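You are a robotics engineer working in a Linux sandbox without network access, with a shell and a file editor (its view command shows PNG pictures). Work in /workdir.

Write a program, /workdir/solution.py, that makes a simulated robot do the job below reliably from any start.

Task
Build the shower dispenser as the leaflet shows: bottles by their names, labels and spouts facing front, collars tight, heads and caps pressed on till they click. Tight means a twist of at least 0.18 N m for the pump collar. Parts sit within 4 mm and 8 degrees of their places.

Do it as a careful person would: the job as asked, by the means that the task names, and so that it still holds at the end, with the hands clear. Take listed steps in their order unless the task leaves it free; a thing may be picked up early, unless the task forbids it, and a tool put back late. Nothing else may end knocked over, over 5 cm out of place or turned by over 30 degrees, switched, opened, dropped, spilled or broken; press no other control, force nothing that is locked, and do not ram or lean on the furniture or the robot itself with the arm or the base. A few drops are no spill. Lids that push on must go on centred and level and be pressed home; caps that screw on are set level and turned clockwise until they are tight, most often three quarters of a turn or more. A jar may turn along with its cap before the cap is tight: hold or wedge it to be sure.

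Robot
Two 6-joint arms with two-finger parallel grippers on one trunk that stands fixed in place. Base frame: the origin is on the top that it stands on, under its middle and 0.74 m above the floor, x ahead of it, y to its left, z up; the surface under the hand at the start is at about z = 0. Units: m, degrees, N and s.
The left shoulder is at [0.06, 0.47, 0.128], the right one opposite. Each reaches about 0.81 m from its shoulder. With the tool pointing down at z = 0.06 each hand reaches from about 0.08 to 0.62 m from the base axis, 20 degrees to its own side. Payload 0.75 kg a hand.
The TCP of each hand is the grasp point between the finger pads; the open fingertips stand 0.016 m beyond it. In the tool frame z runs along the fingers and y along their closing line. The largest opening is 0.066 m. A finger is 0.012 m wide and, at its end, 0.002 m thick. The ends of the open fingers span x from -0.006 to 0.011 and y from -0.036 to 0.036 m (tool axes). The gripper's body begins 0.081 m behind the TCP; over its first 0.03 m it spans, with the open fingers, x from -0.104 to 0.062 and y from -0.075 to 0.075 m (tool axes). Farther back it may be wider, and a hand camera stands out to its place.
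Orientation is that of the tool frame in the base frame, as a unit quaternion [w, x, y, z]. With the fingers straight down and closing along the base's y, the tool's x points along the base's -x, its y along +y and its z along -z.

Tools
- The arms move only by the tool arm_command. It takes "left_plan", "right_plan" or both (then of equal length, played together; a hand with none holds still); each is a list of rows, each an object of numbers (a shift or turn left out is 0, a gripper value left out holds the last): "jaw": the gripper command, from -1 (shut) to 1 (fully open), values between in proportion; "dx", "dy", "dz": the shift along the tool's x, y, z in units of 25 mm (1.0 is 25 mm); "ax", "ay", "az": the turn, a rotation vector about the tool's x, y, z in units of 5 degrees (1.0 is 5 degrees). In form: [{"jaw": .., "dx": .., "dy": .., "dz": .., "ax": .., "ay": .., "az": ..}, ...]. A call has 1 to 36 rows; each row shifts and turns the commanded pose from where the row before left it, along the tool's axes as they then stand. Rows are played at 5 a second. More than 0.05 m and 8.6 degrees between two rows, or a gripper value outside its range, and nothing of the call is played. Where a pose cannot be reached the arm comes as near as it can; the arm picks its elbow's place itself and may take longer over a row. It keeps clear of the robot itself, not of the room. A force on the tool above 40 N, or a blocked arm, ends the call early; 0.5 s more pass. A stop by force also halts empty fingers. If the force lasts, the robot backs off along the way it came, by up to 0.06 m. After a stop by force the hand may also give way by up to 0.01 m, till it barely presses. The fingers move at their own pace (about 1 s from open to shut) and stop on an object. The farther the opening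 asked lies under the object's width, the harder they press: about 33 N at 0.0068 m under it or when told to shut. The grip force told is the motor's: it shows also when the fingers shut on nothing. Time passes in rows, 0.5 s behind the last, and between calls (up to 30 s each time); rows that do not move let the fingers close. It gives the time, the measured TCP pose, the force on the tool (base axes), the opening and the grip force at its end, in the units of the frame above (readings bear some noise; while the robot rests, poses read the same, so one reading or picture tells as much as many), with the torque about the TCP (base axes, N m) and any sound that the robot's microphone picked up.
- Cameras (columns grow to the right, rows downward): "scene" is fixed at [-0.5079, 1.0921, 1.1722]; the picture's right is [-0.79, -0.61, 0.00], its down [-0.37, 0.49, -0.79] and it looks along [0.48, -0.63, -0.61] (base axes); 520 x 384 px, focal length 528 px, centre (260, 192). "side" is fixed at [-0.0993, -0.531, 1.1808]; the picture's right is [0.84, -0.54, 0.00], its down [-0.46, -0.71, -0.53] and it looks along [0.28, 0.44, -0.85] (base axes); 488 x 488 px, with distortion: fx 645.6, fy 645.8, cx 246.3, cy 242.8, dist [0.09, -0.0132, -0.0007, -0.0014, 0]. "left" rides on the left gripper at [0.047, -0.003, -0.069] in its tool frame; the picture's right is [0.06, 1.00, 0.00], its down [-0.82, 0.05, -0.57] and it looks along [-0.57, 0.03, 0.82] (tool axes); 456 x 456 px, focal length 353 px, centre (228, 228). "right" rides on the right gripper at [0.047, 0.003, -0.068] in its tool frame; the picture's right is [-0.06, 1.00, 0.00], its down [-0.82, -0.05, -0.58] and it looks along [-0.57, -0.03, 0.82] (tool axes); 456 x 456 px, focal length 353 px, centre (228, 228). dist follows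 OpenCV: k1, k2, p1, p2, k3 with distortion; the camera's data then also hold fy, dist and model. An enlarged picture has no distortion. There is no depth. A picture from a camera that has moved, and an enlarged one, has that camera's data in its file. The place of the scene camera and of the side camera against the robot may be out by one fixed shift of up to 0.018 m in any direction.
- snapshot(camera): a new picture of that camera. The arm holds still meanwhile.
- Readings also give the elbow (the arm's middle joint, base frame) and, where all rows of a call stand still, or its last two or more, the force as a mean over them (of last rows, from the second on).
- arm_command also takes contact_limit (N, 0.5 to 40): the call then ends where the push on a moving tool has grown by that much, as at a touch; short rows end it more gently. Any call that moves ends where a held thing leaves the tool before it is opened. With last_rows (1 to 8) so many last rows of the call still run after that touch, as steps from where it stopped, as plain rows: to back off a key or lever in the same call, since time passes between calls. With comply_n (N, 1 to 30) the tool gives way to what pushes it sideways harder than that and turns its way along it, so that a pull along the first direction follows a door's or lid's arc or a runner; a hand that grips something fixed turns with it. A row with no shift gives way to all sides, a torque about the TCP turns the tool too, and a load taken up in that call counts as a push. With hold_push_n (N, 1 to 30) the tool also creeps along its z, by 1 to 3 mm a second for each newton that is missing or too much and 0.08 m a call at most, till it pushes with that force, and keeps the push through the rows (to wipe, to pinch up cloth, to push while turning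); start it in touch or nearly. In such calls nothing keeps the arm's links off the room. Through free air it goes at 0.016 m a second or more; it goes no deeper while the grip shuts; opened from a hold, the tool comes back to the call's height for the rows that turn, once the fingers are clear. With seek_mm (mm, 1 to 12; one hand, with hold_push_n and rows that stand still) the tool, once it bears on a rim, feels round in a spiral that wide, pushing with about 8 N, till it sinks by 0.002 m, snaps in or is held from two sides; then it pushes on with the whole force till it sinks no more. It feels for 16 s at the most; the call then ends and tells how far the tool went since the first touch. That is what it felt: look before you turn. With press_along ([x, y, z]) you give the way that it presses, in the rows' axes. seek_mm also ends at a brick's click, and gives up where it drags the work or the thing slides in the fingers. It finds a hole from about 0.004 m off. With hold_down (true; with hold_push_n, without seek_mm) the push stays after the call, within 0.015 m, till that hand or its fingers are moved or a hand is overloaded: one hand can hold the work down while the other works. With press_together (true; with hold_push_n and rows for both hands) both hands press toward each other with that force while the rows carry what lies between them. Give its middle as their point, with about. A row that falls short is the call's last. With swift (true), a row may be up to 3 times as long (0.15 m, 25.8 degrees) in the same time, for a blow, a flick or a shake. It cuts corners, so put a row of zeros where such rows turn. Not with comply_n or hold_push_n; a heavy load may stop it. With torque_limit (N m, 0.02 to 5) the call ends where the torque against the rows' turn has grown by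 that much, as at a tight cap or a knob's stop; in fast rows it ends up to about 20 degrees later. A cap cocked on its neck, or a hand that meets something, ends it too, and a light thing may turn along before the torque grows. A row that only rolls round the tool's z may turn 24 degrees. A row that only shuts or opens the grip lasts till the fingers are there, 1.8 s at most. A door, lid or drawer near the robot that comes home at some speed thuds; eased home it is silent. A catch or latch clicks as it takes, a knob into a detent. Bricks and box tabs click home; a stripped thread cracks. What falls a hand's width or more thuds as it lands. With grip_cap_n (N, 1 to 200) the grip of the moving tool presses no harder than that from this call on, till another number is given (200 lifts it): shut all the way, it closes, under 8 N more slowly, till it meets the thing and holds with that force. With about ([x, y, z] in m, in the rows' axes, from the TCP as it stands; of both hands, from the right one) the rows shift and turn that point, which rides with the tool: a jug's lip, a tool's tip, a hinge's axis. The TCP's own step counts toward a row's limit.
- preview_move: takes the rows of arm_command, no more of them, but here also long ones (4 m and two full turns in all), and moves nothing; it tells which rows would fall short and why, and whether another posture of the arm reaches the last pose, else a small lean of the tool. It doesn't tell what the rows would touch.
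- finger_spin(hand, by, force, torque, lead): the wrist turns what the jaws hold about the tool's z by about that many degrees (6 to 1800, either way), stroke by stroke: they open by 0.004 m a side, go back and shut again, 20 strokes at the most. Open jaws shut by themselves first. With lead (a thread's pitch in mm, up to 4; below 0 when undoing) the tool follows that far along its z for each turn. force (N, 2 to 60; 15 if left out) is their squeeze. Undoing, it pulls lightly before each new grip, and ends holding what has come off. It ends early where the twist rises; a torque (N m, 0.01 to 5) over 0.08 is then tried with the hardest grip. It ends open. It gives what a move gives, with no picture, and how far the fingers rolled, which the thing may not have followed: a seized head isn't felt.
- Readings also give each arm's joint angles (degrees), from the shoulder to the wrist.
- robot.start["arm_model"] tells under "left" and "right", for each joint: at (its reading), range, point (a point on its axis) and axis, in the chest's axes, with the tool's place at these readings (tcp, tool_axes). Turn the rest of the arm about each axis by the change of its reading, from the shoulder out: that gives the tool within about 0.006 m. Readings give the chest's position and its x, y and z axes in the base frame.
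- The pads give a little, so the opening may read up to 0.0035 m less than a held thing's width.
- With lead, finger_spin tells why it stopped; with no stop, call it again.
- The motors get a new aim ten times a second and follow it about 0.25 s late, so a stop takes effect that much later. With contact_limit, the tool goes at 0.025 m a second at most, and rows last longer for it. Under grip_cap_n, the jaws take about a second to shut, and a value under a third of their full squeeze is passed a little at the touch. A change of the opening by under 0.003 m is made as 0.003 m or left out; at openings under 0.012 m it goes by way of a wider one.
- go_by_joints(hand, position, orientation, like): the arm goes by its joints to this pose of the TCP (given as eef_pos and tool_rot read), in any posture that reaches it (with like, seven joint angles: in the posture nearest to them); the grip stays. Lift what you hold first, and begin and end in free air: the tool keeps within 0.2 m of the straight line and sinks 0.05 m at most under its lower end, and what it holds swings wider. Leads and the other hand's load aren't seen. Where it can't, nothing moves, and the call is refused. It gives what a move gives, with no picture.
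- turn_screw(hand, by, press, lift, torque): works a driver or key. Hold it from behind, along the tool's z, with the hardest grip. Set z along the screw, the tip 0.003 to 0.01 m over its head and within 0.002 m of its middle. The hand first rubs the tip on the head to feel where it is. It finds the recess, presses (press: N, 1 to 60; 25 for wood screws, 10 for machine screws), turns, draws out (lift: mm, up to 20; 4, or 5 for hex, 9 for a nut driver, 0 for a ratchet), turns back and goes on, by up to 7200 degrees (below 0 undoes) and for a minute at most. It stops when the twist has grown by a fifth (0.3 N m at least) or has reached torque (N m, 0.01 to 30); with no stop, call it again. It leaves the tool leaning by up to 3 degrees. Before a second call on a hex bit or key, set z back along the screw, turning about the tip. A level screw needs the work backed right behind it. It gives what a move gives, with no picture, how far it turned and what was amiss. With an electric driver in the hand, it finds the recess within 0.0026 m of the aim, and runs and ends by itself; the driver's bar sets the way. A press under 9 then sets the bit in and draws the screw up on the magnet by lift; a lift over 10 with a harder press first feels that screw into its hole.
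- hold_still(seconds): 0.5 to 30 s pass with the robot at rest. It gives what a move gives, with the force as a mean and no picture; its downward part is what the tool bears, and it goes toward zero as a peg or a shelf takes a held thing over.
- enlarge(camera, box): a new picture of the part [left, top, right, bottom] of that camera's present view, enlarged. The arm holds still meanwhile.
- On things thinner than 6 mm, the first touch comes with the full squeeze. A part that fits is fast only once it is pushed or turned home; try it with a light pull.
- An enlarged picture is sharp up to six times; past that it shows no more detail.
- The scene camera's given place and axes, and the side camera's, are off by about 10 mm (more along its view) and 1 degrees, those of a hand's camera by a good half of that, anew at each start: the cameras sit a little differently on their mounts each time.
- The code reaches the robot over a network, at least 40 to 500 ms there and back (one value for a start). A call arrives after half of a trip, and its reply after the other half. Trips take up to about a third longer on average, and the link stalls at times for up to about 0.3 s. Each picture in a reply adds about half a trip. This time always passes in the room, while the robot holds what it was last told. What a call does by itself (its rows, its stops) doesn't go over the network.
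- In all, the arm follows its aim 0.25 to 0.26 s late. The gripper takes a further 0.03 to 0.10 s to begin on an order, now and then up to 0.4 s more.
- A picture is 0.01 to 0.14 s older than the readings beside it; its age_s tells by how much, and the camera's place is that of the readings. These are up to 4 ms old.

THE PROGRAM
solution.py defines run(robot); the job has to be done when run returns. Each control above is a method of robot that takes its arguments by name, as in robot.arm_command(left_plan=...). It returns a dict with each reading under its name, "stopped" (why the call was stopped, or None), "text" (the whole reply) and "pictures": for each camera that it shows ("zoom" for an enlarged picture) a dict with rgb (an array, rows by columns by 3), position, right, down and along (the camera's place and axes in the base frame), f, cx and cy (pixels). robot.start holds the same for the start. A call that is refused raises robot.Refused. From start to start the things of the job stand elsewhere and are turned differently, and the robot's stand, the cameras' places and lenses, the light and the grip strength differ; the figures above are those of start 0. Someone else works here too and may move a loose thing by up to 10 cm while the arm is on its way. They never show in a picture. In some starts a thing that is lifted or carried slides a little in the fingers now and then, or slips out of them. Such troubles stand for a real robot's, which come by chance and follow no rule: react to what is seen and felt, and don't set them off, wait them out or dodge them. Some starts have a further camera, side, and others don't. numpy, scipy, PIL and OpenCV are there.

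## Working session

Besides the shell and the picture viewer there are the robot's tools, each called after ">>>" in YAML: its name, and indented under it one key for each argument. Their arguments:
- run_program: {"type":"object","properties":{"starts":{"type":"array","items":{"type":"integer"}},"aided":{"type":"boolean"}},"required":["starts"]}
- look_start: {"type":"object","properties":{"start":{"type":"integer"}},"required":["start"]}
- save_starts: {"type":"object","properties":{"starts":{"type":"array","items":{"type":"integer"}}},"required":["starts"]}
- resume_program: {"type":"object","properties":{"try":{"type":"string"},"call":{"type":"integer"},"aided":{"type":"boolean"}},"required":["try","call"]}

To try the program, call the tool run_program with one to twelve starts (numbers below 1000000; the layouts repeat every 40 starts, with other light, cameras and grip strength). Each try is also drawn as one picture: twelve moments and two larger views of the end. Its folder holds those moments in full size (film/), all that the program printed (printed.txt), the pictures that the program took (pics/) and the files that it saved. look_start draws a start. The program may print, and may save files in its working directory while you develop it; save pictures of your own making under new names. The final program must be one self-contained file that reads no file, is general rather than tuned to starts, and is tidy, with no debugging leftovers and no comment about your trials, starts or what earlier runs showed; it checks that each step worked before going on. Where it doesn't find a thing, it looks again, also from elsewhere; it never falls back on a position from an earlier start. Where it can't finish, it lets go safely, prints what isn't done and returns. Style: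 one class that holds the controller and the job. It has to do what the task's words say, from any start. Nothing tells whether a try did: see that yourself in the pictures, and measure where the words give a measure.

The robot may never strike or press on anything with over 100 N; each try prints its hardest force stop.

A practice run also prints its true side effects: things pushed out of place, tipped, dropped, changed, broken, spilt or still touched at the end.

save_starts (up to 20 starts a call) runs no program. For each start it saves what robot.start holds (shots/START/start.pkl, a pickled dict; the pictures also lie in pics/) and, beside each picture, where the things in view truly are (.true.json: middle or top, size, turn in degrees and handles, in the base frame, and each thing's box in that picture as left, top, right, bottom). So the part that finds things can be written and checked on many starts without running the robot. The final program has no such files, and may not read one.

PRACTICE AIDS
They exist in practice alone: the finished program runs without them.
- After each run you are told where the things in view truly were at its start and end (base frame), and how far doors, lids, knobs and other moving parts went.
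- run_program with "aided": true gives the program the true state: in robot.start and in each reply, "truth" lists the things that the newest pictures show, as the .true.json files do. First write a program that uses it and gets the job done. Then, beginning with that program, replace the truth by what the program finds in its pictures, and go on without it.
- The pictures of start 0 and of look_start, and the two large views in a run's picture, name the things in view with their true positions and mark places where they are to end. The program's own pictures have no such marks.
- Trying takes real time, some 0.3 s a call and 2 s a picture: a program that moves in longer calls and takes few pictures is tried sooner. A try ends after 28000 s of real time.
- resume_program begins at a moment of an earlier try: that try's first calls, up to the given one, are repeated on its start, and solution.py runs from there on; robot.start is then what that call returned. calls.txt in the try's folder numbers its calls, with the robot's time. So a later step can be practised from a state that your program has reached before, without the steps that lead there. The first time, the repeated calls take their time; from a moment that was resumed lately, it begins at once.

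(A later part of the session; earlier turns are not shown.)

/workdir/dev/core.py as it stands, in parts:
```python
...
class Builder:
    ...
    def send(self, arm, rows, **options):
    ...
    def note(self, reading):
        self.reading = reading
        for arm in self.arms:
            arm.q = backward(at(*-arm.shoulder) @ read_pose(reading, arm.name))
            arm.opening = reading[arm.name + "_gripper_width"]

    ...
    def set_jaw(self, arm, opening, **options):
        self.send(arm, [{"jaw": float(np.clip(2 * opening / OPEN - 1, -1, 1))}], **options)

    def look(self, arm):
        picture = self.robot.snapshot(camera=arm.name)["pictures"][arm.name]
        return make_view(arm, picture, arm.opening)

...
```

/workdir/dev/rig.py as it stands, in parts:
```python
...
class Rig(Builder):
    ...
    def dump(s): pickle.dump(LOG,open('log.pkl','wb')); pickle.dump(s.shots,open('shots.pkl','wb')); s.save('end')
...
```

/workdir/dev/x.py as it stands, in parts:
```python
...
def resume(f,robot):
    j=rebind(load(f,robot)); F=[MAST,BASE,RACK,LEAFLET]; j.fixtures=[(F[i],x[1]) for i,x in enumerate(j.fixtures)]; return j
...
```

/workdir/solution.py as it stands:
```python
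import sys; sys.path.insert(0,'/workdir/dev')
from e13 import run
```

```bash
cd /workdir; cat dev/rig.py dev/aid.py dev/x.py dev/e13.py dev/sv.py dev/build.py; ls runs/024_start0; tail -30 runs/024_start0/printed.txt
```

```text
"""development harness: call counting, checkpoints, logging"""
import pickle, sys, os, glob, time
import build; build.build()
from core import *
import core
np.set_printoptions(precision=4,suppress=True,linewidth=220)
U=np.array([1e3]*3+[57.3]*3)
LOG=[]
class Proxy:
    def __init__(s,robot,n=0): s.r=robot; s.n=n; s.start=robot.start; s.Refused=robot.Refused; s.truth=robot.start.get('truth'); s.log=[]
    def __getattr__(s,k):
        f=getattr(s.r,k)
        def g(**kw):
            r=f(**kw); s.n+=1
            if r.get('truth'): s.truth=r['truth']
            if r.get('pictures'): s.pic=list(r['pictures'].values())[0]
            return r
        return g
def slim(v): return dict(arm=v.arm.name,pic=v.pic,opening=v.opening,tag=getattr(v,'tag',''),truth=v.truth,n=v.n)
def fat(job,d):
    v=make_view([a for a in job.arms if a.name==d['arm']][0],d['pic'],d['opening']); v.pic=d['pic']; v.tag=d['tag']; v.truth=d['truth']; v.n=d['n']; return v
class Rig(Builder):
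    tag=''
    def __init__(s,robot):
        super().__init__(Proxy(robot)); s.shots=[]
    def keep(s,v):
        v.pic=s.robot.pic; v.tag=s.tag; v.truth=s.robot.truth; v.n=s.robot.n; s.shots.append(slim(v)); return v
    def send(s,arm,rows,**o):
        q0=arm.q.copy(); c=arm.command.copy(); r=super().send(arm,rows,**o); h=arm.name
        if s.reading.get('heard'): print('  HEARD',s.reading['heard'],'#%d'%s.robot.n)
        LOG.append(dict(arm=h,q0=q0,q=arm.q.copy(),c=c,d=arm.direction.copy(),n=len(rows),jaw='jaw' in rows[0],F=s.reading[h+'_ft_force']+s.reading[h+'_ft_torque'],t=s.reading['time'],call=s.robot.n,tag=s.tag)); return r
    def look(s,arm): return s.keep(super().look(arm))
    def zoom(s,arm,box):
        s.robot.enlarge(camera=arm.name,box=[int(b) for b in box]); return s.keep(make_view(arm,s.robot.pic,arm.opening))
    def save(s,name):
        d={k:v for k,v in s.__dict__.items() if k not in('robot','views','shots')}; d['views']=[slim(v) for v in s.views]; d['n']=s.robot.n
        d['reading']={k:v for k,v in s.reading.items() if k!='pictures'}
        pickle.dump(d,open(name+'.ck','wb')); print('CHECKPOINT',name,'call',s.robot.n,'t',s.reading['time'])
    def dump(s): pickle.dump(LOG,open('log.pkl','wb')); pickle.dump(s.shots,open('shots.pkl','wb')); s.save('end')
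    def tool(s,arm): return tool_pose(arm,arm.q)
    def show(s,arm,tag='',goal=None):
        r=s.reading; h=arm.name; T=s.tool(arm)
        e=(T[:3,3]*1e3).round(1) if goal is None else np.r_[(T[:3,3]-goal[:3,3])*1e3,untwist(T@inverse(goal))[3:]*57.3].round(1)
        extra={k:v for k,v in r.items() if not k.startswith(('left_','right_','chest')) and k not in('text','time','truth','pictures') and v and 'joints allow' not in k and not k.startswith('stop')}
        print(tag,'#%d'%s.robot.n,e,'F',*r[h+'_ft_force'],'Tz',r[h+'_ft_torque'][2],'w',r[h+'_gripper_width'],extra or '')
def load(f,robot=None):
    d=pickle.load(open(f,'rb')); s=Rig.__new__(Rig); s.__dict__.update(d); s.shots=[]
    s.views=[fat(s,v) for v in d['views']]
    if robot: s.robot=Proxy(robot,d['n'])
    return s
def shots(job,run): return [fat(job,d) for d in pickle.load(open(run+'/shots.pkl','rb'))]
def draw(v,sh,M,z=2,im=None,col=(0,255,0),others=(),gamma=1):
    if im is None: im=cv2.resize((255*(v.pic['rgb'][...,::-1]/255.)**gamma).astype(np.uint8),None,fx=z,fy=z,interpolation=cv2.INTER_CUBIC)
    if sh is not None:
        for p in visible_edges(v,sh,M,others).where: cv2.circle(im,tuple(np.round(((p+.5)*z-.5)*16).astype(int).tolist()),14,col,-1,cv2.LINE_AA,4)
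    return im
def sheet(ims,cols,f='/workdir/view/a.png'):
    ims=list(ims)
    while len(ims)%cols: ims.append(0*ims[0])
    cv2.imwrite(f,np.vstack([np.hstack(ims[i:i+cols]) for i in range(0,len(ims),cols)]))
from rig import *
import truth
KINDS={'drip grid':DRIP_GRID,'lock bar':LOCK_BAR,'shampoo dispenser bottle':SHAMPOO,'conditioner dispenser bottle':CONDITIONER,'shower gel dispenser bottle':SHOWER_GEL,'lock cap':LOCK_CAP,'soap pump':SOAP_PUMP,'pump collar':PUMP_COLLAR,'pump head':PUMP_HEAD}
def true_parts(s):
    return [Record(kind=KINDS[t['name']],pose=at(*t['centre'][:2],.011*(t['name']=='soap pump'),t['yaw']+90),seat=None) for t in truth.things(s%40) if t['name'] in KINDS]
def furnish(j,s):
    j.parts=true_parts(s); P=np.array([p.pose[:3,3] for p in j.parts if p.kind is SOAP_PUMP]); c=P.mean(0)
    j.fixtures+=[(RACK,at(c[0],c[1],0,bearing(P[0]-P[1])+90)),(LEAFLET,at(.44,.17,0,10)@LEAFLET_LEAN)]
def rebind(j):
    K={k.name:k for k in KINDS.values()}
    for p in j.parts: p.kind=K[p.kind.name]
    return j
def of(j,k): return [p for p in j.parts if p.kind is k]
def desc(h): return h and (h.arm.name,h.heading,h.lean,round(float(h.cost),2),h.q.round().astype(int).tolist())
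from aid import *
def err(a,b): return np.r_[(a[:3,3]-b[:3,3])*1e3,untwist(a@inverse(b))[3:]*57.3].round(1)
def settle(j,arm,pose,tol=.0006,tries=3):
    for _ in range(tries):
        j.glide(arm,pose); j.show(arm,' settle',pose)
        if norm((j.tool(arm)-pose)[:3,3])<tol: break
def mark(j,v,form,pose):
    j.shots[-1].setdefault('marks',[]).append((form,inverse(v.pose)@pose))
def in_hand(j,arm,v,spread=(.001,.001,.001,1,1,1),reaches=(12,8,5,3,2)):
    p=arm.held; T=j.tool(arm); f=best_fit(v,p.kind.form,slide(v,p.kind.form,[T@p.in_hand],T[:3,[0,2]].T,.004),T@p.in_hand,spread); mark(j,v,p.kind.form,f.pose)
    print(' in hand',err(f.pose,T@p.in_hand),round(f.quality,2),f.count); p.in_hand=inverse(T)@f.pose
def plan(j,p,seat):
    k=p.kind; ob=j.obstacles(p); c,a,b=best_pair(holds(j.arms,k,p.pose,.112 if k is SOAP_PUMP else .06,ob),holds(j.arms,k,j.base@seat,k.lift,ob))
    print(k.name,desc(a),desc(b)); return a,b
def pick(j,p,h,squeeze=.008):
    arm=h.arm; k=p.kind; G=grasp(k,h.heading,h.lean); up=.065 if k.form is BOTTLE else .05
    j.travel(arm,motor_angles(arm,at(z=up)@p.pose@G)); j.show(arm,'hover',at(z=up)@p.pose@G)
    j.set_jaw(arm,OPEN)
    v=j.look(arm); f=refit(v,k.form,p.pose,(.004,.004,.0015,.3,.3,4*(k.period>15)),j.obstacles(p)); mark(j,v,k.form,f.pose)
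    print(' seen',err(f.pose,p.pose),round(f.quality,2),f.count); p.pose=f.pose
    j.set_jaw(arm,k.width+JAW_ROOM)
    for z in(.03,.008): j.glide(arm,at(z=z)@p.pose@G); j.show(arm,' down',at(z=z)@p.pose@G)
    settle(j,arm,p.pose@G,.001,2)
    j.set_jaw(arm,k.width-squeeze); j.show(arm,'shut',p.pose@G)
    arm.held=p; H=inverse(j.tool(arm))@p.pose; d=untwist(H@G); d[[1,3,5]]=0; p.in_hand=twist(d)@inverse(G)
    in_hand(j,arm,j.look(arm))
    for z in(.01,.112 if k is SOAP_PUMP else .05): j.glide(arm,at(z=z)@p.pose@G); j.show(arm,' up',at(z=z)@p.pose@G)
    in_hand(j,arm,j.look(arm))
def hover(j,arm,seat,z,lift=None):
    p=arm.held; k=p.kind; lift=lift or k.lift
    j.travel(arm,motor_angles(arm,at(z=lift)@j.base@seat@inverse(p.in_hand)))
    settle(j,arm,at(z=z)@j.base@seat@inverse(p.in_hand),.002,2)
    v=j.look(arm); in_hand(j,arm,v)
    f=fit([v],BASE,j.base,(.0015,.0015,.001,.2,.2,.3),(6,4,3,2,2),[o for o in j.obstacles() if o[0] is not BASE]+[(k.form,j.tool(arm)@p.in_hand)]); mark(j,v,BASE,f.pose)
    print(' base',err(f.pose@seat,j.base@seat),round(f.quality,2),f.count)
    return (f.pose if f.count>60 else j.base)@seat@inverse(p.in_hand)
def lower(j,arm,T,zs):
    for z in zs: j.glide(arm,at(z=z)@T,learn=.7*(z>0)); j.show(arm,' z%.0f'%(z*1e3),at(z=z)@T)
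def release(j,arm,seat,up=.05):
    p=arm.held; j.set_jaw(arm,p.kind.width+.01); arm.held=None; p.pose=j.base@seat; p.seat=seat; T=j.tool(arm); j.show(arm,'open')
    j.glide(arm,at(z=up)@T); j.set_jaw(arm,OPEN); check(j,arm,p)
def check(j,arm,p):
    v=j.look(arm); f=refit(v,p.kind.form,p.pose,(.002,.002,.003,2,2,3*(p.kind.period>15)),j.obstacles(p)); mark(j,v,p.kind.form,f.pose)
    print(' placed',err(f.pose,p.pose),round(f.quality,2),f.count); tell(j,p)
def tell(j,p):
    for t in j.robot.truth or []:
        if KINDS.get(t['name']) is p.kind and norm(np.array(t['centre'][:2])-p.pose[:2,3])<.03: print(' TRUE',{k:v for k,v in t.items() if k not in('name','size','box')})
def resume(f,robot):
    j=rebind(load(f,robot)); F=[MAST,BASE,RACK,LEAFLET]; j.fixtures=[(F[i],x[1]) for i,x in enumerate(j.fixtures)]; return j
def probe(j,arm,T,zs,lag=.004):
    out=[]
    for z in zs:
        j.glide(arm,at(z=z)@T,learn=0); e=err(j.tool(arm),T); out.append(e)
        if e[2]*1e-3-z>lag: break
    return out
STIFF=np.array([.72,4.3,4,.25,1.7,.3])
def press(j,arm,F,q=None):
    q=arm.q if q is None else q
    return j.follow(arm,[q-np.degrees(jacobian(arm,q,(.0033,0,.0113))[2])*F/STIFF],.03,learn=0)
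from e12 import *
def run(robot):
    j=resume('/workdir/runs/023_start0/on.ck',robot); arm=j.arms[1]; p=arm.held
    try:
        C=j.tool(arm)@p.in_hand; arm.held=None; c=C[:3,3].copy(); j.follow(arm,[arm.q],learn=0); out=False
        for i in range(5):
            j.set_jaw(arm,.042,grip_cap_n=200)
            T=hand_pose(c+[0,0,.003+.0163],bearing(c-arm.shoulder)); q=motor_angles(arm,T); q[5]=-150
            j.follow(arm,[q]); j.follow(arm,[q],ending=SHIVER+REST); j.show(arm,'back',tool_pose(arm,q))
            v=j.look(arm); f=refit(v,COLLAR,at(*c),(.001,.001,.001,1,1,0)); mark(j,v,COLLAR,f.pose); print(err(f.pose,at(*c)),f.quality,f.pose[2,3]); c=f.pose[:3,3].copy(); both(j,p)
            if out: break
            j.set_jaw(arm,0,grip_cap_n=12); print(j.reading['right_gripper_force']); o=[]
            for s in range(6):
                rows=[{'az':2.,'dz':3/36/25}]*5
                for r in rows: arm.command=backward(forward(arm.command)@at(z=r['dz']*.025,yaw=r['az']*5))
                ok=j.send(arm,rows,torque_limit=.2); o.append((round(arm.q[5]),round(float(arm.command[5]-arm.q[5]),1),j.reading['right_ft_torque'][2],j.reading['right_ft_force'][2]))
                if not ok: out=True; break
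            print(*o); c[2]-=.003*(arm.q[5]+150)/360
            if out: j.save('tight')
    finally: j.dump()
"""sv.py run cols size idx... : marked shots"""
from rig import *
run=glob.glob('/workdir/runs/'+sys.argv[1]+'*')[0]; j=load(run+'/end.ck'); D=pickle.load(open(run+'/shots.pkl','rb')); ims=[]
for i in ([int(a) for a in sys.argv[4:]] or range(len(D))):
    d=D[i]; v=fat(j,d); z=int(sys.argv[3])/v.rgb.shape[0]; im=draw(v,None,None,z,gamma=.8)
    for k,(form,rel) in enumerate(d.get('marks',[])):
        if not os.environ.get('RAW'): draw(v,form,v.pose@rel,z,im,[(0,255,0),(255,0,255),(0,255,255)][k%3])
    cv2.putText(im,'%d #%d'%(i,d['n']),(4,14),0,.5,(0,0,255),1); ims.append(im)
sheet(ims,int(sys.argv[2]))
import glob
def text(): return ''.join(open(f).read() for f in sorted(glob.glob('/workdir/src/*.py')))
def build(): open('/workdir/dev/core.py','w').write(text())
if __name__=='__main__': build()
calls.txt
end.ck
film
film.png
log.pkl
pics
printed.txt
shots.pkl
solution.py
tight.ck
    p collar [0.3, -0.023, 0.14] 15.0 0 {'foot_top_z': [0.132, 0.148]}
10.1
(-101, 0.5, 0.03, 0.8) (-50, 0.3, 0.03, 2.4) (-1, 0.6, 0.03, 0.2) (49, 0.6, 0.04, 2.1) (99, 0.6, 0.02, 1.7) (149, 0.5, 0.04, -0.2)
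back #543 [-0.2 -1.3 -1.9 -0.5  0.4  0.1] F 6.2 10.1 2.0 Tz 0.02 w 0.0419 
[ 0.5  0.5 -0.3  0.1 -0.1 -0. ] 0.7589455395936966 0.12957860442008565
    r bottle [0.3, -0.022, 0.078] -93.0 0 {'foot_top_z': [0.022, 0.134]}
    oap pump [0.3, -0.023, 0.1] -52.0 0 {'foot_top_z': [0.037, 0.163]}
    p collar [0.3, -0.022, 0.138] 77.0 0 {'foot_top_z': [0.13, 0.146]}
9.3
(-101, 0.7, 0.03, -0.5) (-51, 0.7, 0.05, 0.2) (-1, 0.9, 0.05, -0.4) (49, 0.7, 0.03, -0.1) (99, 0.8, 0.07, 1.0) (149, 0.6, 0.08, -0.6)
back #555 [1.1 0.4 1.4 0.1 0.1 0.2] F 5.9 10.0 1.8 Tz -0.01 w 0.0419 
[-0.4 -0.1  0.3  0.2 -0.4  0. ] 0.8483852682014307 0.12737873638101607
    r bottle [0.3, -0.022, 0.078] -93.0 0 {'foot_top_z': [0.022, 0.134]}
    oap pump [0.299, -0.023, 0.1] -52.0 0 {'foot_top_z': [0.037, 0.163]}
    p collar [0.3, -0.022, 0.135] 139.0 0 {'foot_top_z': [0.127, 0.143]}
10.3
(-101, 0.6, 0.06, -0.6) (-51, 0.7, 0.03, 0.1) (-1, 0.7, 0.04, 1.1) (49, 0.6, 0.05, 1.9) (99, 0.7, 0.07, 1.1) (149, 0.7, 0.03, 2.0)
back #567 [-0.  -0.   0.3 -0.1 -0.1  0.5] F -4.1 -7.1 -2.6 Tz 0.05 w 0.0422 
[-0.7 -0.1  0.2  0.4 -0.5 -0. ] 0.7602922121683756 0.12505839141933695
    r bottle [0.299, -0.023, 0.078] -93.0 0 {'foot_top_z': [0.022, 0.134]}
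    oap pump [0.299, -0.022, 0.1] -53.0 0 {'foot_top_z': [0.037, 0.163]}
    p collar [0.299, -0.023, 0.133] -160.0 0 {'foot_top_z': [0.125, 0.141]}
10.3
stopped: stopped in row 4 (right hand): the held thing left the tool; the commanded pose is now the measured one
  HEARD pop #575
(-101, 0.5, 0.08, 5.6) (-51, 0.9, 0.05, 2.0) (-1, 0.9, 0.07, 2.4) (49, 1.1, 0.28, 5.0) (100, 0.4, -0.01, 0.3) (134, 0.0, 0.09, -0.7)
CHECKPOINT tight call 575 t 1016.0
back #579 [ 0.2  0.  -0.5  0.1 -0.1  0.3] F -2.0 -3.9 0.0 Tz 0.04 w 0.0419 
[-0.7 -0.3  0.3  0.1 -0.3  0. ] 0.14213533497725925 0.12299439232036152
CHECKPOINT end call 580 t 1030.0
```

View /workdir/runs/024_start0/film.png

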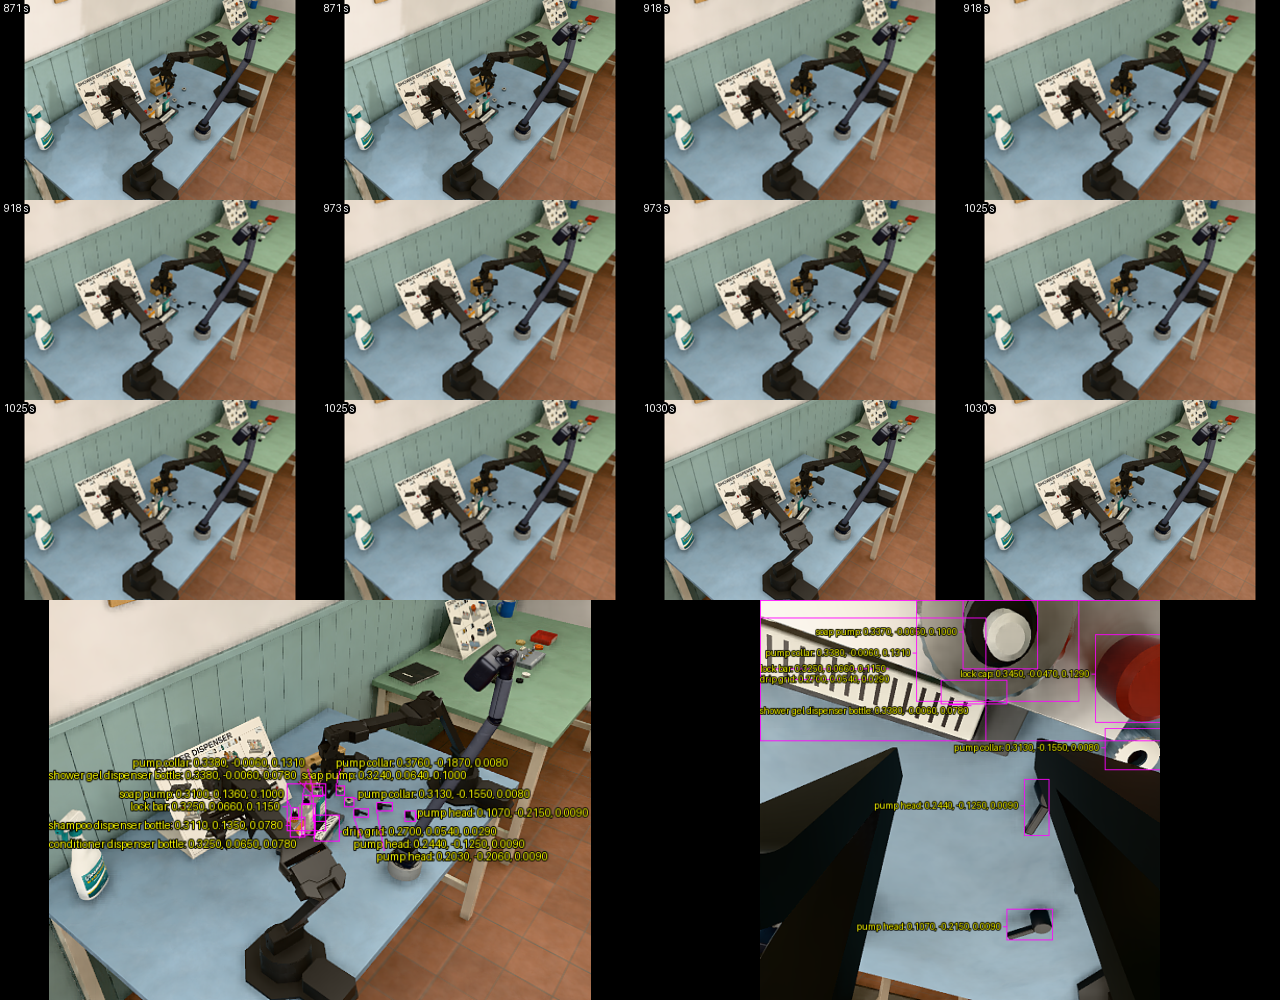

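```bash
cd /workdir; cat dev/e12.py dev/e11.py dev/e10.py; tail -15 runs/024_start0/calls.txt | cut -c1-300; ls runs/024_start0/film
```

```text
from x import *
def both(j,p):
    for t in j.robot.truth:
        if 'centre' in t and norm(np.array(t['centre'][:2])-p.pose[:2,3])<.02: print('   ',t['name'][-8:],t['centre'],t.get('yaw'),t.get('tilt'),{k:v for k,v in t.items() if k not in('name','size','box','centre','yaw','tilt')})
def run(robot):
    j=resume('/workdir/runs/022_start0/end.ck',robot)
    try:
        k=PUMP_COLLAR; p=sorted(of(j,k),key=lambda p:-p.pose[1,3])[2]; seat=k.seats[2]
        a,b=plan(j,p,seat); a.lean=0; seat=seat@turn(2,b.heading-a.heading); arm=a.arm
        pick(j,p,a); T=hover(j,arm,seat,.06)
        lower(j,arm,T,(.05,.044)); j.save('over')
        print(*probe(j,arm,T,(.038,.033,.028,.02,.015,.010,.006,.002,-.002,-.005))); in_hand(j,arm,j.look(arm)); p.pose=j.base@seat; both(j,p); j.save('on')
        for i in range(3):
            j.note(j.robot.finger_spin(hand=arm.name,by=720,force=15,torque=.25,lead=3)); print(j.reading['text'][-500:]); j.show(arm,'spun',T); j.look(arm); both(j,p)
            if j.reading['stopped'] or 'twist' in j.reading['text']: break
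    finally: j.dump()
from x import *
def run(robot):
    j=resume('/workdir/runs/021_start0/end.ck',robot)
    try:
        k=SOAP_PUMP
        for p,seat in zip(sorted(of(j,k),key=lambda p:-p.pose[1,3]),k.seats):
            a,b=plan(j,p,seat); seat=seat@turn(2,b.heading-a.heading); arm=a.arm
            pick(j,p,a); T=hover(j,arm,seat,.112)
            lower(j,arm,T,(.104,.09,.06,.04,.03))
            print(*probe(j,arm,T,(.025,.02,.015,.010,.006,.002,-.002,-.005))); in_hand(j,arm,j.look(arm))
            release(j,arm,seat,.05)
    finally: j.dump()
from x import *
def run(robot):
    j=resume('/workdir/runs/020_start0/end.ck',robot)
    try:
        arm=j.arms[0]; p=arm.held; seat=at(z=SHOULDER,yaw=180); T=j.base@seat@inverse(p.in_hand)
        for z in(.033,.029,.027): j.glide(arm,at(z=z)@T)
        print(probe(j,arm,T,(.022,.018,.014,.008,.002,-.003))[-1]); release(j,arm,seat,.07); j.save('bar')
        k=LOCK_CAP
        for p,seat in zip(sorted(of(j,k),key=lambda p:-p.pose[1,3]),k.seats):
            a,b=plan(j,p,seat); seat=seat@turn(2,b.heading-a.heading); arm=a.arm
            pick(j,p,a); T=hover(j,arm,seat,.04,.05)
            lower(j,arm,T,(.025,.018,.014)); in_hand(j,arm,j.look(arm))
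            print(*probe(j,arm,T,(.010,.007,.004,.001,-.002,-.005))); in_hand(j,arm,j.look(arm))
            for F in(10,15,20,25,30):
                press(j,arm,F); j.show(arm,'press %d'%F,T)
                if 'click' in j.reading['text']: print(j.reading['text'][-300:]); break
            j.follow(arm,[arm.q],learn=0); in_hand(j,arm,j.look(arm))
            release(j,arm,seat,.05)
    finally: j.dump()
566 1001.5 s arm_command
567 1003.3 s arm_command
568 1003.4 s snapshot
569 1005.2 s arm_command
570 1006.9 s arm_command
571 1008.5 s arm_command
572 1010.1 s arm_command
573 1011.8 s arm_command
574 1013.9 s arm_command
575 1016.0 s arm_command
576 1017.5 s arm_command
577 1025.4 s arm_command
578 1028.2 s arm_command
579 1030.0 s arm_command
580 1030.1 s snapshot
00_871s.png
01_871s.png
02_918s.png
03_918s.png
04_918s.png
05_973s.png
06_973s.png
07_1025s.png
08_1025s.png
09_1025s.png
10_1030s.png
11_1030s.png
```

```bash
cd /workdir; cat > dev/e14.py <<'E'
from e12 import *
def st(j):
    o=[]
    for t in j.robot.truth:
        if t['name'] in('lock bar','shower gel dispenser bottle') or (t['name'] in('pump collar','lock cap') and t['centre'][2]>.1): o.append((t['name'][-6:],*t['centre'],t.get('yaw'),t.get('tilt')))
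    return o
def run(robot):
    j=resume('/workdir/runs/024_start0/tight.ck',robot); j.robot.n=572; arm=j.arms[1]; j.note(robot.start)
    try:
        for i in range(34):
            j.send(arm,[{'az':.2}]*2+[{'az':0.}]*4); r=j.reading
            print(j.robot.n,round(arm.q[5],1),r['right_ft_torque'],r['right_ft_force'],r['right_gripper_width'],end=' ')
            if i%3==0: j.look(arm); print(st(j),end='')
            print()
        print(j.reading['text'])
    finally: j.dump()
E
sed -i 's/e13/e14/' solution.py
```

```text
(no output)
```

>>> resume_program:
  try: "024_start0"
  call: 572
  aided: true

```text
start 0: the program ran to its end; ended at 1074 s after 46 calls; force stops 0; side effects: shower collar3 is still touched; picture: runs/025_start0/film.png
truly, at the start (base frame, m): lock bar middle [0.311, 0.341, 0.004], turned -95.0 degrees; drip grid middle [0.186, 0.314, 0.007], turned -82.0 degrees; shampoo dispenser bottle middle [0.391, 0.299, 0.056], turned 84.0 degrees; soap pump middle [0.478, -0.16, 0.074], turned -100.0 degrees; conditioner dispenser bottle middle [0.422, 0.369, 0.056], turned 12.0 degrees; soap pump middle [0.469, -0.21, 0.074], turned -100.0 degrees; shower gel dispenser bottle middle [0.393, 0.166, 0.056], turned -171.0 degrees; soap pump middle [0.46, -0.259, 0.074], turned -100.0 degrees; pump collar middle [0.313, -0.155, 0.008], turned -59.0 degrees; pump head middle [0.244, -0.125, 0.009], turned -80.0 degrees; pump collar middle [0.376, -0.187, 0.008], turned -70.0 degrees; pump head middle [0.107, -0.215, 0.009], turned -121.0 degrees; pump collar middle [0.336, -0.307, 0.008], turned -54.0 degrees; pump head middle [0.203, -0.206, 0.009], turned -59.0 degrees; lock cap middle [0.147, 0.095, 0.008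], turned -50.0 degrees; lock cap middle [0.157, -0.034, 0.008], turned -61.0 degrees
truly, at the end (base frame, m): lock bar middle [0.3, 0.05, 0.115], turned 90.0 degrees; drip grid middle [0.243, 0.05, 0.029], turned -91.0 degrees; shampoo dispenser bottle middle [0.3, 0.122, 0.078], turned -91.0 degrees; soap pump middle [0.3, 0.123, 0.1], turned -47.0 degrees; conditioner dispenser bottle middle [0.3, 0.049, 0.078], turned -90.0 degrees; soap pump middle [0.3, 0.05, 0.1], turned -76.0 degrees; shower gel dispenser bottle middle [0.3, -0.022, 0.079], turned -93.0 degrees; soap pump middle [0.301, -0.021, 0.101], turned -56.0 degrees; pump collar middle [0.313, -0.155, 0.008], turned -59.0 degrees; pump head middle [0.244, -0.125, 0.009], turned -80.0 degrees; pump collar middle [0.376, -0.187, 0.008], turned -70.0 degrees; pump head middle [0.107, -0.215, 0.009], turned -121.0 degrees; pump collar middle [0.302, -0.021, 0.132], turned 7.0 degrees; pump head middle [0.203, -0.206, 0.009], turned -59.0 degrees; lock cap middle [0.3, 0.162, 0.127], turned 45.0 degrees; lock cap middle [0.299, -0.064, 0.127], turned 149.0 degrees
cap', 0.3, 0.162, 0.127, 45.0, 0), ('ck cap', 0.299, -0.064, 0.127, 149.0, 0)]
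603 44.6 [-0.12, -0.07, 0.23] [-1.9, -4.7, 1.0] 0.0314 
604 46.7 [-0.11, -0.06, 0.2] [-3.1, -4.2, -0.1] 0.0314 
605 48.8 [-0.27, 0.01, 0.23] [2.1, 3.8, 6.8] 0.0317 [('ck bar', 0.3, 0.05, 0.115, 90.0, 1), ('bottle', 0.3, -0.022, 0.079, -93.0, 2), ('collar', 0.301, -0.02, 0.132, 8.0, 2), ('ck cap', 0.3, 0.162, 0.127, 45.0, 0), ('ck cap', 0.299, -0.064, 0.127, 149.0, 0)]
607 50.6 [-0.11, -0.01, 0.21] [1.6, 1.1, 5.5] 0.0317 
608 52.8 [0.12, -0.12, 0.24] [-3.0, -7.2, 0.5] 0.0317 
609 54.4 [-0.01, -0.06, 0.21] [-3.0, -2.4, 3.2] 0.0317 [('ck bar', 0.3, 0.05, 0.115, 90.0, 1), ('bottle', 0.3, -0.021, 0.079, -93.0, 2), ('collar', 0.301, -0.02, 0.132, 7.0, 2), ('ck cap', 0.3, 0.162, 0.127, 45.0, 0), ('ck cap', 0.299, -0.064, 0.127, 149.0, 0)]
611 57.1 [-0.1, -0.01, 0.12] [-0.5, 1.3, 4.6] 0.0314 
612 59.1 [0.29, -0.05, 0.14] [-5.8, -6.9, 0.3] 0.0314 
613 61.0 [0.25, -0.05, 0.09] [-7.2, -7.4, 0.3] 0.031 [('ck bar', 0.3, 0.05, 0.115, 90.0, 1), ('bottle', 0.3, -0.021, 0.079, -93.0, 2), ('collar', 0.301, -0.02, 0.132, 7.0, 2), ('ck cap', 0.3, 0.162, 0.127, 45.0, 0), ('ck cap', 0.299, -0.064, 0.127, 149.0, 0)]
615 62.7 [-0.27, 0.06, 0.14] [-1.4, 0.0, 6.0] 0.031 
616 64.9 [-0.32, 0.09, 0.2] [-0.8, 1.9, 9.9] 0.0307 
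617 67.5 [-0.28, 0.15, 0.06] [0.4, 2.9, 7.6] 0.031 [('ck bar', 0.3, 0.05, 0.115, 90.0, 1), ('bottle', 0.3, -0.022, 0.079, -93.0, 2), ('collar', 0.302, -0.021, 0.132, 7.0, 2), ('ck cap', 0.3, 0.162, 0.127, 45.0, 0), ('ck cap', 0.299, -0.064, 0.127, 149.0, 0)]
time: 1073.9
left_eef_pos: [0.251, 0.4195, 0.2782]
left_tool_rot: [0.0, 0.134, 0.991, -0.006]
left_ft_force: [0.1, -0.1, -0.4]
left_mean force: [0.08, 0.1, 0.01]
left_ft_torque: [-0.03, -0.02, -0.03]
left_gripper_width: 0.066
left_gripper_force: 0.0
left_joint angles: [14.2, -29.7, 0.0, 108.2, 0.7, 101.5, -1.1]
left_elbow: [-0.0339, 0.4941, 0.4181]
right_eef_pos: [0.2996, -0.0283, 0.1428]
right_tool_rot: [-0.034, 0.063, 0.997, -0.008]
right_ft_force: [0.4, 2.9, 7.6]
right_mean force: [0.45, 2.63, 6.43]
right_ft_torque: [-0.28, 0.15, 0.06]
right_gripper_width: 0.031
right_gripper_force: 10.1
right_joint angles: [60.3, 32.5, 0.0, 58.9, 3.1, 91.2, 67.5]
right_elbow: [0.1651, -0.286, 0.3492]
right joints allow a turn about the tool's z of: [100.0, -240.0]
chest position: [-0.0001, -0.0001, 0.128]
chest axes: [[1.0, 0.0, 0.0001], [0.0, 1.0, 0.0], [-0.0001, 0.0, 1.0]]
stops so far: 2, the hardest at 41 N
CHECKPOINT end call 618 t 1073.9
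```

```bash
cd /workdir; head -34 runs/025_start0/printed.txt | sed "s/, ('ck cap.*//" | cut -c1-220
```

```text
573 1.2 [0.1, -0.16, 0.03] [-3.0, -6.2, 0.1] 0.031 [('ck bar', 0.3, 0.05, 0.115, 90.0, 1), ('bottle', 0.3, -0.021, 0.079, -93.0, 2), ('collar', 0.3, -0.02, 0.132, 48.0, 2)
575 3.3 [-0.07, -0.07, 0.05] [-1.4, -3.8, 3.0] 0.031 
576 5.1 [-0.04, -0.09, 0.09] [-1.3, -2.9, 3.5] 0.031 
577 7.3 [-0.05, -0.07, 0.07] [-2.0, -3.5, 2.0] 0.031 [('ck bar', 0.3, 0.05, 0.115, 90.0, 1), ('bottle', 0.3, -0.021, 0.079, -93.0, 2), ('collar', 0.301, -0.02, 0.132, 42.0, 2)
579 9.4 [-0.05, -0.12, 0.05] [-2.2, -4.9, 1.8] 0.031 
580 11.2 [-0.27, 0.03, 0.06] [2.4, 3.2, 6.7] 0.031 
581 13.4 [-0.09, -0.04, 0.05] [-2.0, -3.7, 1.8] 0.031 [('ck bar', 0.3, 0.05, 0.115, 90.0, 1), ('bottle', 0.3, -0.021, 0.079, -92.0, 2), ('collar', 0.301, -0.02, 0.132, 36.0, 2)
583 15.3 [-0.16, 0.0, 0.05] [-0.3, -2.1, 5.5] 0.031 
584 17.3 [-0.1, -0.07, 0.07] [-3.1, -3.8, 2.2] 0.031 
585 19.5 [-0.25, 0.0, 0.11] [2.1, 3.0, 7.0] 0.031 [('ck bar', 0.3, 0.05, 0.115, 90.0, 1), ('bottle', 0.3, -0.021, 0.079, -92.0, 2), ('collar', 0.301, -0.02, 0.132, 29.0, 2)
587 21.2 [0.01, -0.11, 0.03] [-3.4, -5.9, -0.1] 0.031 
588 23.5 [0.0, -0.1, 0.06] [-1.6, -3.9, 1.6] 0.031 
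589 25.3 [-0.07, -0.03, 0.04] [-2.3, -4.0, 1.8] 0.031 [('ck bar', 0.3, 0.05, 0.115, 90.0, 1), ('bottle', 0.3, -0.021, 0.079, -92.0, 2), ('collar', 0.301, -0.02, 0.132, 24.0, 2)
591 27.3 [-0.15, -0.01, 0.06] [-1.9, -3.7, 1.4] 0.031 
592 29.0 [-0.25, 0.01, 0.04] [2.1, 2.8, 6.6] 0.031 
593 31.4 [-0.15, -0.03, 0.06] [1.6, 0.5, 5.1] 0.031 [('ck bar', 0.3, 0.05, 0.115, 90.0, 1), ('bottle', 0.3, -0.021, 0.079, -92.0, 2), ('collar', 0.301, -0.02, 0.132, 18.0, 2)
595 33.3 [-0.25, 0.01, 0.08] [1.3, 1.2, 6.4] 0.031 
596 35.3 [-0.23, 0.01, 0.1] [1.7, 1.6, 6.7] 0.031 
597 37.3 [-0.23, 0.03, 0.1] [1.4, 1.7, 6.4] 0.031 [('ck bar', 0.3, 0.05, 0.115, 90.0, 1), ('bottle', 0.3, -0.021, 0.079, -92.0, 2), ('collar', 0.301, -0.02, 0.132, 12.0, 2)
599 39.1 [-0.21, -0.01, 0.14] [1.5, -0.3, 5.8] 0.031 
600 41.0 [-0.15, 0.0, 0.19] [2.0, 1.1, 4.9] 0.031 
601 42.8 [-0.17, -0.05, 0.19] [1.7, -0.4, 3.8] 0.0314 [('ck bar', 0.3, 0.05, 0.115, 90.0, 1), ('bottle', 0.3, -0.022, 0.079, -93.0, 1), ('collar', 0.301, -0.021, 0.132, 9.0, 1)
603 44.6 [-0.12, -0.07, 0.23] [-1.9, -4.7, 1.0] 0.0314 
604 46.7 [-0.11, -0.06, 0.2] [-3.1, -4.2, -0.1] 0.0314 
605 48.8 [-0.27, 0.01, 0.23] [2.1, 3.8, 6.8] 0.0317 [('ck bar', 0.3, 0.05, 0.115, 90.0, 1), ('bottle', 0.3, -0.022, 0.079, -93.0, 2), ('collar', 0.301, -0.02, 0.132, 8.0, 2)
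607 50.6 [-0.11, -0.01, 0.21] [1.6, 1.1, 5.5] 0.0317 
608 52.8 [0.12, -0.12, 0.24] [-3.0, -7.2, 0.5] 0.0317 
609 54.4 [-0.01, -0.06, 0.21] [-3.0, -2.4, 3.2] 0.0317 [('ck bar', 0.3, 0.05, 0.115, 90.0, 1), ('bottle', 0.3, -0.021, 0.079, -93.0, 2), ('collar', 0.301, -0.02, 0.132, 7.0, 2)
611 57.1 [-0.1, -0.01, 0.12] [-0.5, 1.3, 4.6] 0.0314 
612 59.1 [0.29, -0.05, 0.14] [-5.8, -6.9, 0.3] 0.0314 
613 61.0 [0.25, -0.05, 0.09] [-7.2, -7.4, 0.3] 0.031 [('ck bar', 0.3, 0.05, 0.115, 90.0, 1), ('bottle', 0.3, -0.021, 0.079, -93.0, 2), ('collar', 0.301, -0.02, 0.132, 7.0, 2)
615 62.7 [-0.27, 0.06, 0.14] [-1.4, 0.0, 6.0] 0.031 
616 64.9 [-0.32, 0.09, 0.2] [-0.8, 1.9, 9.9] 0.0307 
617 67.5 [-0.28, 0.15, 0.06] [0.4, 2.9, 7.6] 0.031 [('ck bar', 0.3, 0.05, 0.115, 90.0, 1), ('bottle', 0.3, -0.022, 0.079, -93.0, 2), ('collar', 0.302, -0.021, 0.132, 7.0, 2)
```

```bash
cd /workdir; cat > dev/e14.py <<'E'
from e12 import *
def st(j):
    o=[]
    for t in j.robot.truth:
        if t['name'] in('lock bar','shower gel dispenser bottle') or (t['name'] in('pump collar',) and t['centre'][2]>.1): o.append((t['name'][-3:],*t['centre'],t.get('yaw'),t.get('tilt')))
    return o
def run(robot):
    j=resume('/workdir/runs/024_start0/tight.ck',robot); j.robot.n=572; arm=j.arms[1]; j.note(robot.start)
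    try:
        j.send(arm,[{'az':1}]*5)
        j.set_jaw(arm,0,grip_cap_n=200)
        for i in range(24):
            j.send(arm,[{'az':.2}]*2+[{'az':0.}]*4); r=j.reading
            print(j.robot.n,round(arm.q[5],1),r['right_ft_torque'][2],r['right_mean force'],r['right_gripper_width'],end=' ')
            if i%2==0: j.look(arm); print(st(j),end='')
            print()
    finally: j.dump()
E
```

```text
(no output)
```

>>> resume_program:
  try: "024_start0"
  call: 572
  aided: true

```text
start 0: the program ran to its end; ended at 1058 s after 38 calls; force stops 0; side effects: shower collar3 is still touched; picture: runs/026_start0/film.png
truly, at the start (base frame, m): lock bar middle [0.311, 0.341, 0.004], turned -95.0 degrees; drip grid middle [0.186, 0.314, 0.007], turned -82.0 degrees; shampoo dispenser bottle middle [0.391, 0.299, 0.056], turned 84.0 degrees; soap pump middle [0.478, -0.16, 0.074], turned -100.0 degrees; conditioner dispenser bottle middle [0.422, 0.369, 0.056], turned 12.0 degrees; soap pump middle [0.469, -0.21, 0.074], turned -100.0 degrees; shower gel dispenser bottle middle [0.393, 0.166, 0.056], turned -171.0 degrees; soap pump middle [0.46, -0.259, 0.074], turned -100.0 degrees; pump collar middle [0.313, -0.155, 0.008], turned -59.0 degrees; pump head middle [0.244, -0.125, 0.009], turned -80.0 degrees; pump collar middle [0.376, -0.187, 0.008], turned -70.0 degrees; pump head middle [0.107, -0.215, 0.009], turned -121.0 degrees; pump collar middle [0.336, -0.307, 0.008], turned -54.0 degrees; pump head middle [0.203, -0.206, 0.009], turned -59.0 degrees; lock cap middle [0.147, 0.095, 0.008], turned -50.0 degrees; lock cap middle [0.157, -0.034, 0.008], turned -61.0 degrees
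truly, at the end (base frame, m): lock bar middle [0.3, 0.05, 0.115], turned 90.0 degrees; drip grid middle [0.243, 0.05, 0.029], turned -91.0 degrees; shampoo dispenser bottle middle [0.3, 0.122, 0.078], turned -91.0 degrees; soap pump middle [0.3, 0.123, 0.1], turned -47.0 degrees; conditioner dispenser bottle middle [0.3, 0.049, 0.078], turned -90.0 degrees; soap pump middle [0.3, 0.05, 0.1], turned -76.0 degrees; shower gel dispenser bottle middle [0.3, -0.022, 0.079], turned -94.0 degrees; soap pump middle [0.3, -0.021, 0.101], turned -57.0 degrees; pump collar middle [0.313, -0.155, 0.008], turned -59.0 degrees; pump head middle [0.244, -0.125, 0.009], turned -80.0 degrees; pump collar middle [0.376, -0.187, 0.008], turned -70.0 degrees; pump head middle [0.107, -0.215, 0.009], turned -121.0 degrees; pump collar middle [0.301, -0.02, 0.132], turned -1.0 degrees; pump head middle [0.203, -0.206, 0.009], turned -59.0 degrees; lock cap middle [0.3, 0.162, 0.127], turned 45.0 degrees; lock cap middle [0.299, -0.064, 0.127], turned 149.0 degrees
575 26.5 0.07 [-2.37, -4.43, 1.79] 0.0307 [('bar', 0.3, 0.05, 0.115, 90.0, 1), ('tle', 0.3, -0.021, 0.079, -93.0, 2), ('lar', 0.301, -0.02, 0.132, 23.0, 2)]
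577 28.2 0.07 [-2.11, -3.49, 2.78] 0.0307 
578 30.5 0.03 [-2.39, -4.22, 2.22] 0.0307 [('bar', 0.3, 0.05, 0.115, 90.0, 1), ('tle', 0.3, -0.021, 0.079, -93.0, 2), ('lar', 0.301, -0.02, 0.132, 19.0, 2)]
580 32.2 0.06 [1.64, 2.27, 6.65] 0.0307 
581 34.3 0.06 [-1.52, -3.39, 3.24] 0.0307 [('bar', 0.3, 0.05, 0.115, 90.0, 1), ('tle', 0.3, -0.021, 0.079, -93.0, 2), ('lar', 0.301, -0.02, 0.132, 15.0, 2)]
583 36.4 0.08 [0.13, 0.37, 4.84] 0.0307 
584 38.1 0.13 [-3.35, -6.52, -0.08] 0.0307 [('bar', 0.3, 0.05, 0.115, 90.0, 1), ('tle', 0.3, -0.021, 0.079, -93.0, 2), ('lar', 0.301, -0.02, 0.132, 11.0, 2)]
586 39.9 0.18 [2.01, 2.85, 7.53] 0.0307 
587 41.5 0.22 [-3.0, -5.98, 0.89] 0.0307 [('bar', 0.3, 0.05, 0.115, 90.0, 1), ('tle', 0.3, -0.022, 0.079, -93.0, 2), ('lar', 0.301, -0.021, 0.132, 8.0, 2)]
589 43.3 0.31 [-3.77, -8.94, -0.11] 0.0307 
590 45.2 0.39 [-0.7, -2.3, 3.43] 0.0307 [('bar', 0.3, 0.05, 0.115, 90.0, 1), ('tle', 0.3, -0.022, 0.079, -94.0, 2), ('lar', 0.301, -0.021, 0.132, 5.0, 2)]
592 46.9 0.45 [-0.46, -2.27, 3.47] 0.0307 
593 48.6 0.5 [-0.37, -1.56, 4.34] 0.0307 [('bar', 0.3, 0.05, 0.115, 90.0, 1), ('tle', 0.3, -0.022, 0.079, -94.0, 2), ('lar', 0.301, -0.021, 0.132, 3.0, 2)]
595 50.7 0.52 [-1.73, -4.27, 1.58] 0.0307 
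596 52.8 0.48 [3.04, 4.25, 8.83] 0.031 [('bar', 0.3, 0.05, 0.115, 90.0, 1), ('tle', 0.3, -0.022, 0.079, -94.0, 2), ('lar', 0.301, -0.02, 0.132, 1.0, 2)]
598 54.8 0.47 [2.83, 4.26, 9.23] 0.031 
599 56.6 0.49 [2.89, 5.03, 8.67] 0.031 [('bar', 0.3, 0.05, 0.115, 90.0, 1), ('tle', 0.3, -0.021, 0.079, -94.0, 2), ('lar', 0.301, -0.02, 0.132, 0.0, 2)]
601 58.7 0.47 [-1.09, -1.56, 4.2] 0.031 
602 60.8 0.41 [-1.55, -1.77, 4.64] 0.0314 [('bar', 0.3, 0.05, 0.115, 90.0, 1), ('tle', 0.3, -0.021, 0.079, -94.0, 2), ('lar', 0.301, -0.02, 0.132, 0.0, 2)]
604 63.8 0.21 [-0.67, 0.2, 3.61] 0.0307 
605 65.9 0.18 [-5.94, -7.54, -0.15] 0.0304 [('bar', 0.3, 0.05, 0.115, 90.0, 1), ('tle', 0.3, -0.021, 0.079, -93.0, 2), ('lar', 0.301, -0.02, 0.132, 0.0, 2)]
607 67.5 0.22 [-5.99, -7.77, -0.1] 0.0304 
608 69.1 0.28 [-4.26, -5.44, 0.79] 0.0304 [('bar', 0.3, 0.05, 0.115, 90.0, 1), ('tle', 0.3, -0.021, 0.079, -94.0, 2), ('lar', 0.301, -0.02, 0.132, 0.0, 2)]
610 71.2 0.29 [-5.04, -6.91, -0.27] 0.03 
CHECKPOINT end call 610 t 1057.9
```

```bash
cd /workdir; head -34 runs/026_start0/printed.txt | cut -c1-220
```

```text
575 26.5 0.07 [-2.37, -4.43, 1.79] 0.0307 [('bar', 0.3, 0.05, 0.115, 90.0, 1), ('tle', 0.3, -0.021, 0.079, -93.0, 2), ('lar', 0.301, -0.02, 0.132, 23.0, 2)]
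577 28.2 0.07 [-2.11, -3.49, 2.78] 0.0307 
578 30.5 0.03 [-2.39, -4.22, 2.22] 0.0307 [('bar', 0.3, 0.05, 0.115, 90.0, 1), ('tle', 0.3, -0.021, 0.079, -93.0, 2), ('lar', 0.301, -0.02, 0.132, 19.0, 2)]
580 32.2 0.06 [1.64, 2.27, 6.65] 0.0307 
581 34.3 0.06 [-1.52, -3.39, 3.24] 0.0307 [('bar', 0.3, 0.05, 0.115, 90.0, 1), ('tle', 0.3, -0.021, 0.079, -93.0, 2), ('lar', 0.301, -0.02, 0.132, 15.0, 2)]
583 36.4 0.08 [0.13, 0.37, 4.84] 0.0307 
584 38.1 0.13 [-3.35, -6.52, -0.08] 0.0307 [('bar', 0.3, 0.05, 0.115, 90.0, 1), ('tle', 0.3, -0.021, 0.079, -93.0, 2), ('lar', 0.301, -0.02, 0.132, 11.0, 2)]
586 39.9 0.18 [2.01, 2.85, 7.53] 0.0307 
587 41.5 0.22 [-3.0, -5.98, 0.89] 0.0307 [('bar', 0.3, 0.05, 0.115, 90.0, 1), ('tle', 0.3, -0.022, 0.079, -93.0, 2), ('lar', 0.301, -0.021, 0.132, 8.0, 2)]
589 43.3 0.31 [-3.77, -8.94, -0.11] 0.0307 
590 45.2 0.39 [-0.7, -2.3, 3.43] 0.0307 [('bar', 0.3, 0.05, 0.115, 90.0, 1), ('tle', 0.3, -0.022, 0.079, -94.0, 2), ('lar', 0.301, -0.021, 0.132, 5.0, 2)]
592 46.9 0.45 [-0.46, -2.27, 3.47] 0.0307 
593 48.6 0.5 [-0.37, -1.56, 4.34] 0.0307 [('bar', 0.3, 0.05, 0.115, 90.0, 1), ('tle', 0.3, -0.022, 0.079, -94.0, 2), ('lar', 0.301, -0.021, 0.132, 3.0, 2)]
595 50.7 0.52 [-1.73, -4.27, 1.58] 0.0307 
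596 52.8 0.48 [3.04, 4.25, 8.83] 0.031 [('bar', 0.3, 0.05, 0.115, 90.0, 1), ('tle', 0.3, -0.022, 0.079, -94.0, 2), ('lar', 0.301, -0.02, 0.132, 1.0, 2)]
598 54.8 0.47 [2.83, 4.26, 9.23] 0.031 
599 56.6 0.49 [2.89, 5.03, 8.67] 0.031 [('bar', 0.3, 0.05, 0.115, 90.0, 1), ('tle', 0.3, -0.021, 0.079, -94.0, 2), ('lar', 0.301, -0.02, 0.132, 0.0, 2)]
601 58.7 0.47 [-1.09, -1.56, 4.2] 0.031 
602 60.8 0.41 [-1.55, -1.77, 4.64] 0.0314 [('bar', 0.3, 0.05, 0.115, 90.0, 1), ('tle', 0.3, -0.021, 0.079, -94.0, 2), ('lar', 0.301, -0.02, 0.132, 0.0, 2)]
604 63.8 0.21 [-0.67, 0.2, 3.61] 0.0307 
605 65.9 0.18 [-5.94, -7.54, -0.15] 0.0304 [('bar', 0.3, 0.05, 0.115, 90.0, 1), ('tle', 0.3, -0.021, 0.079, -93.0, 2), ('lar', 0.301, -0.02, 0.132, 0.0, 2)]
607 67.5 0.22 [-5.99, -7.77, -0.1] 0.0304 
608 69.1 0.28 [-4.26, -5.44, 0.79] 0.0304 [('bar', 0.3, 0.05, 0.115, 90.0, 1), ('tle', 0.3, -0.021, 0.079, -94.0, 2), ('lar', 0.301, -0.02, 0.132, 0.0, 2)]
610 71.2 0.29 [-5.04, -6.91, -0.27] 0.03 
CHECKPOINT end call 610 t 1057.9
```

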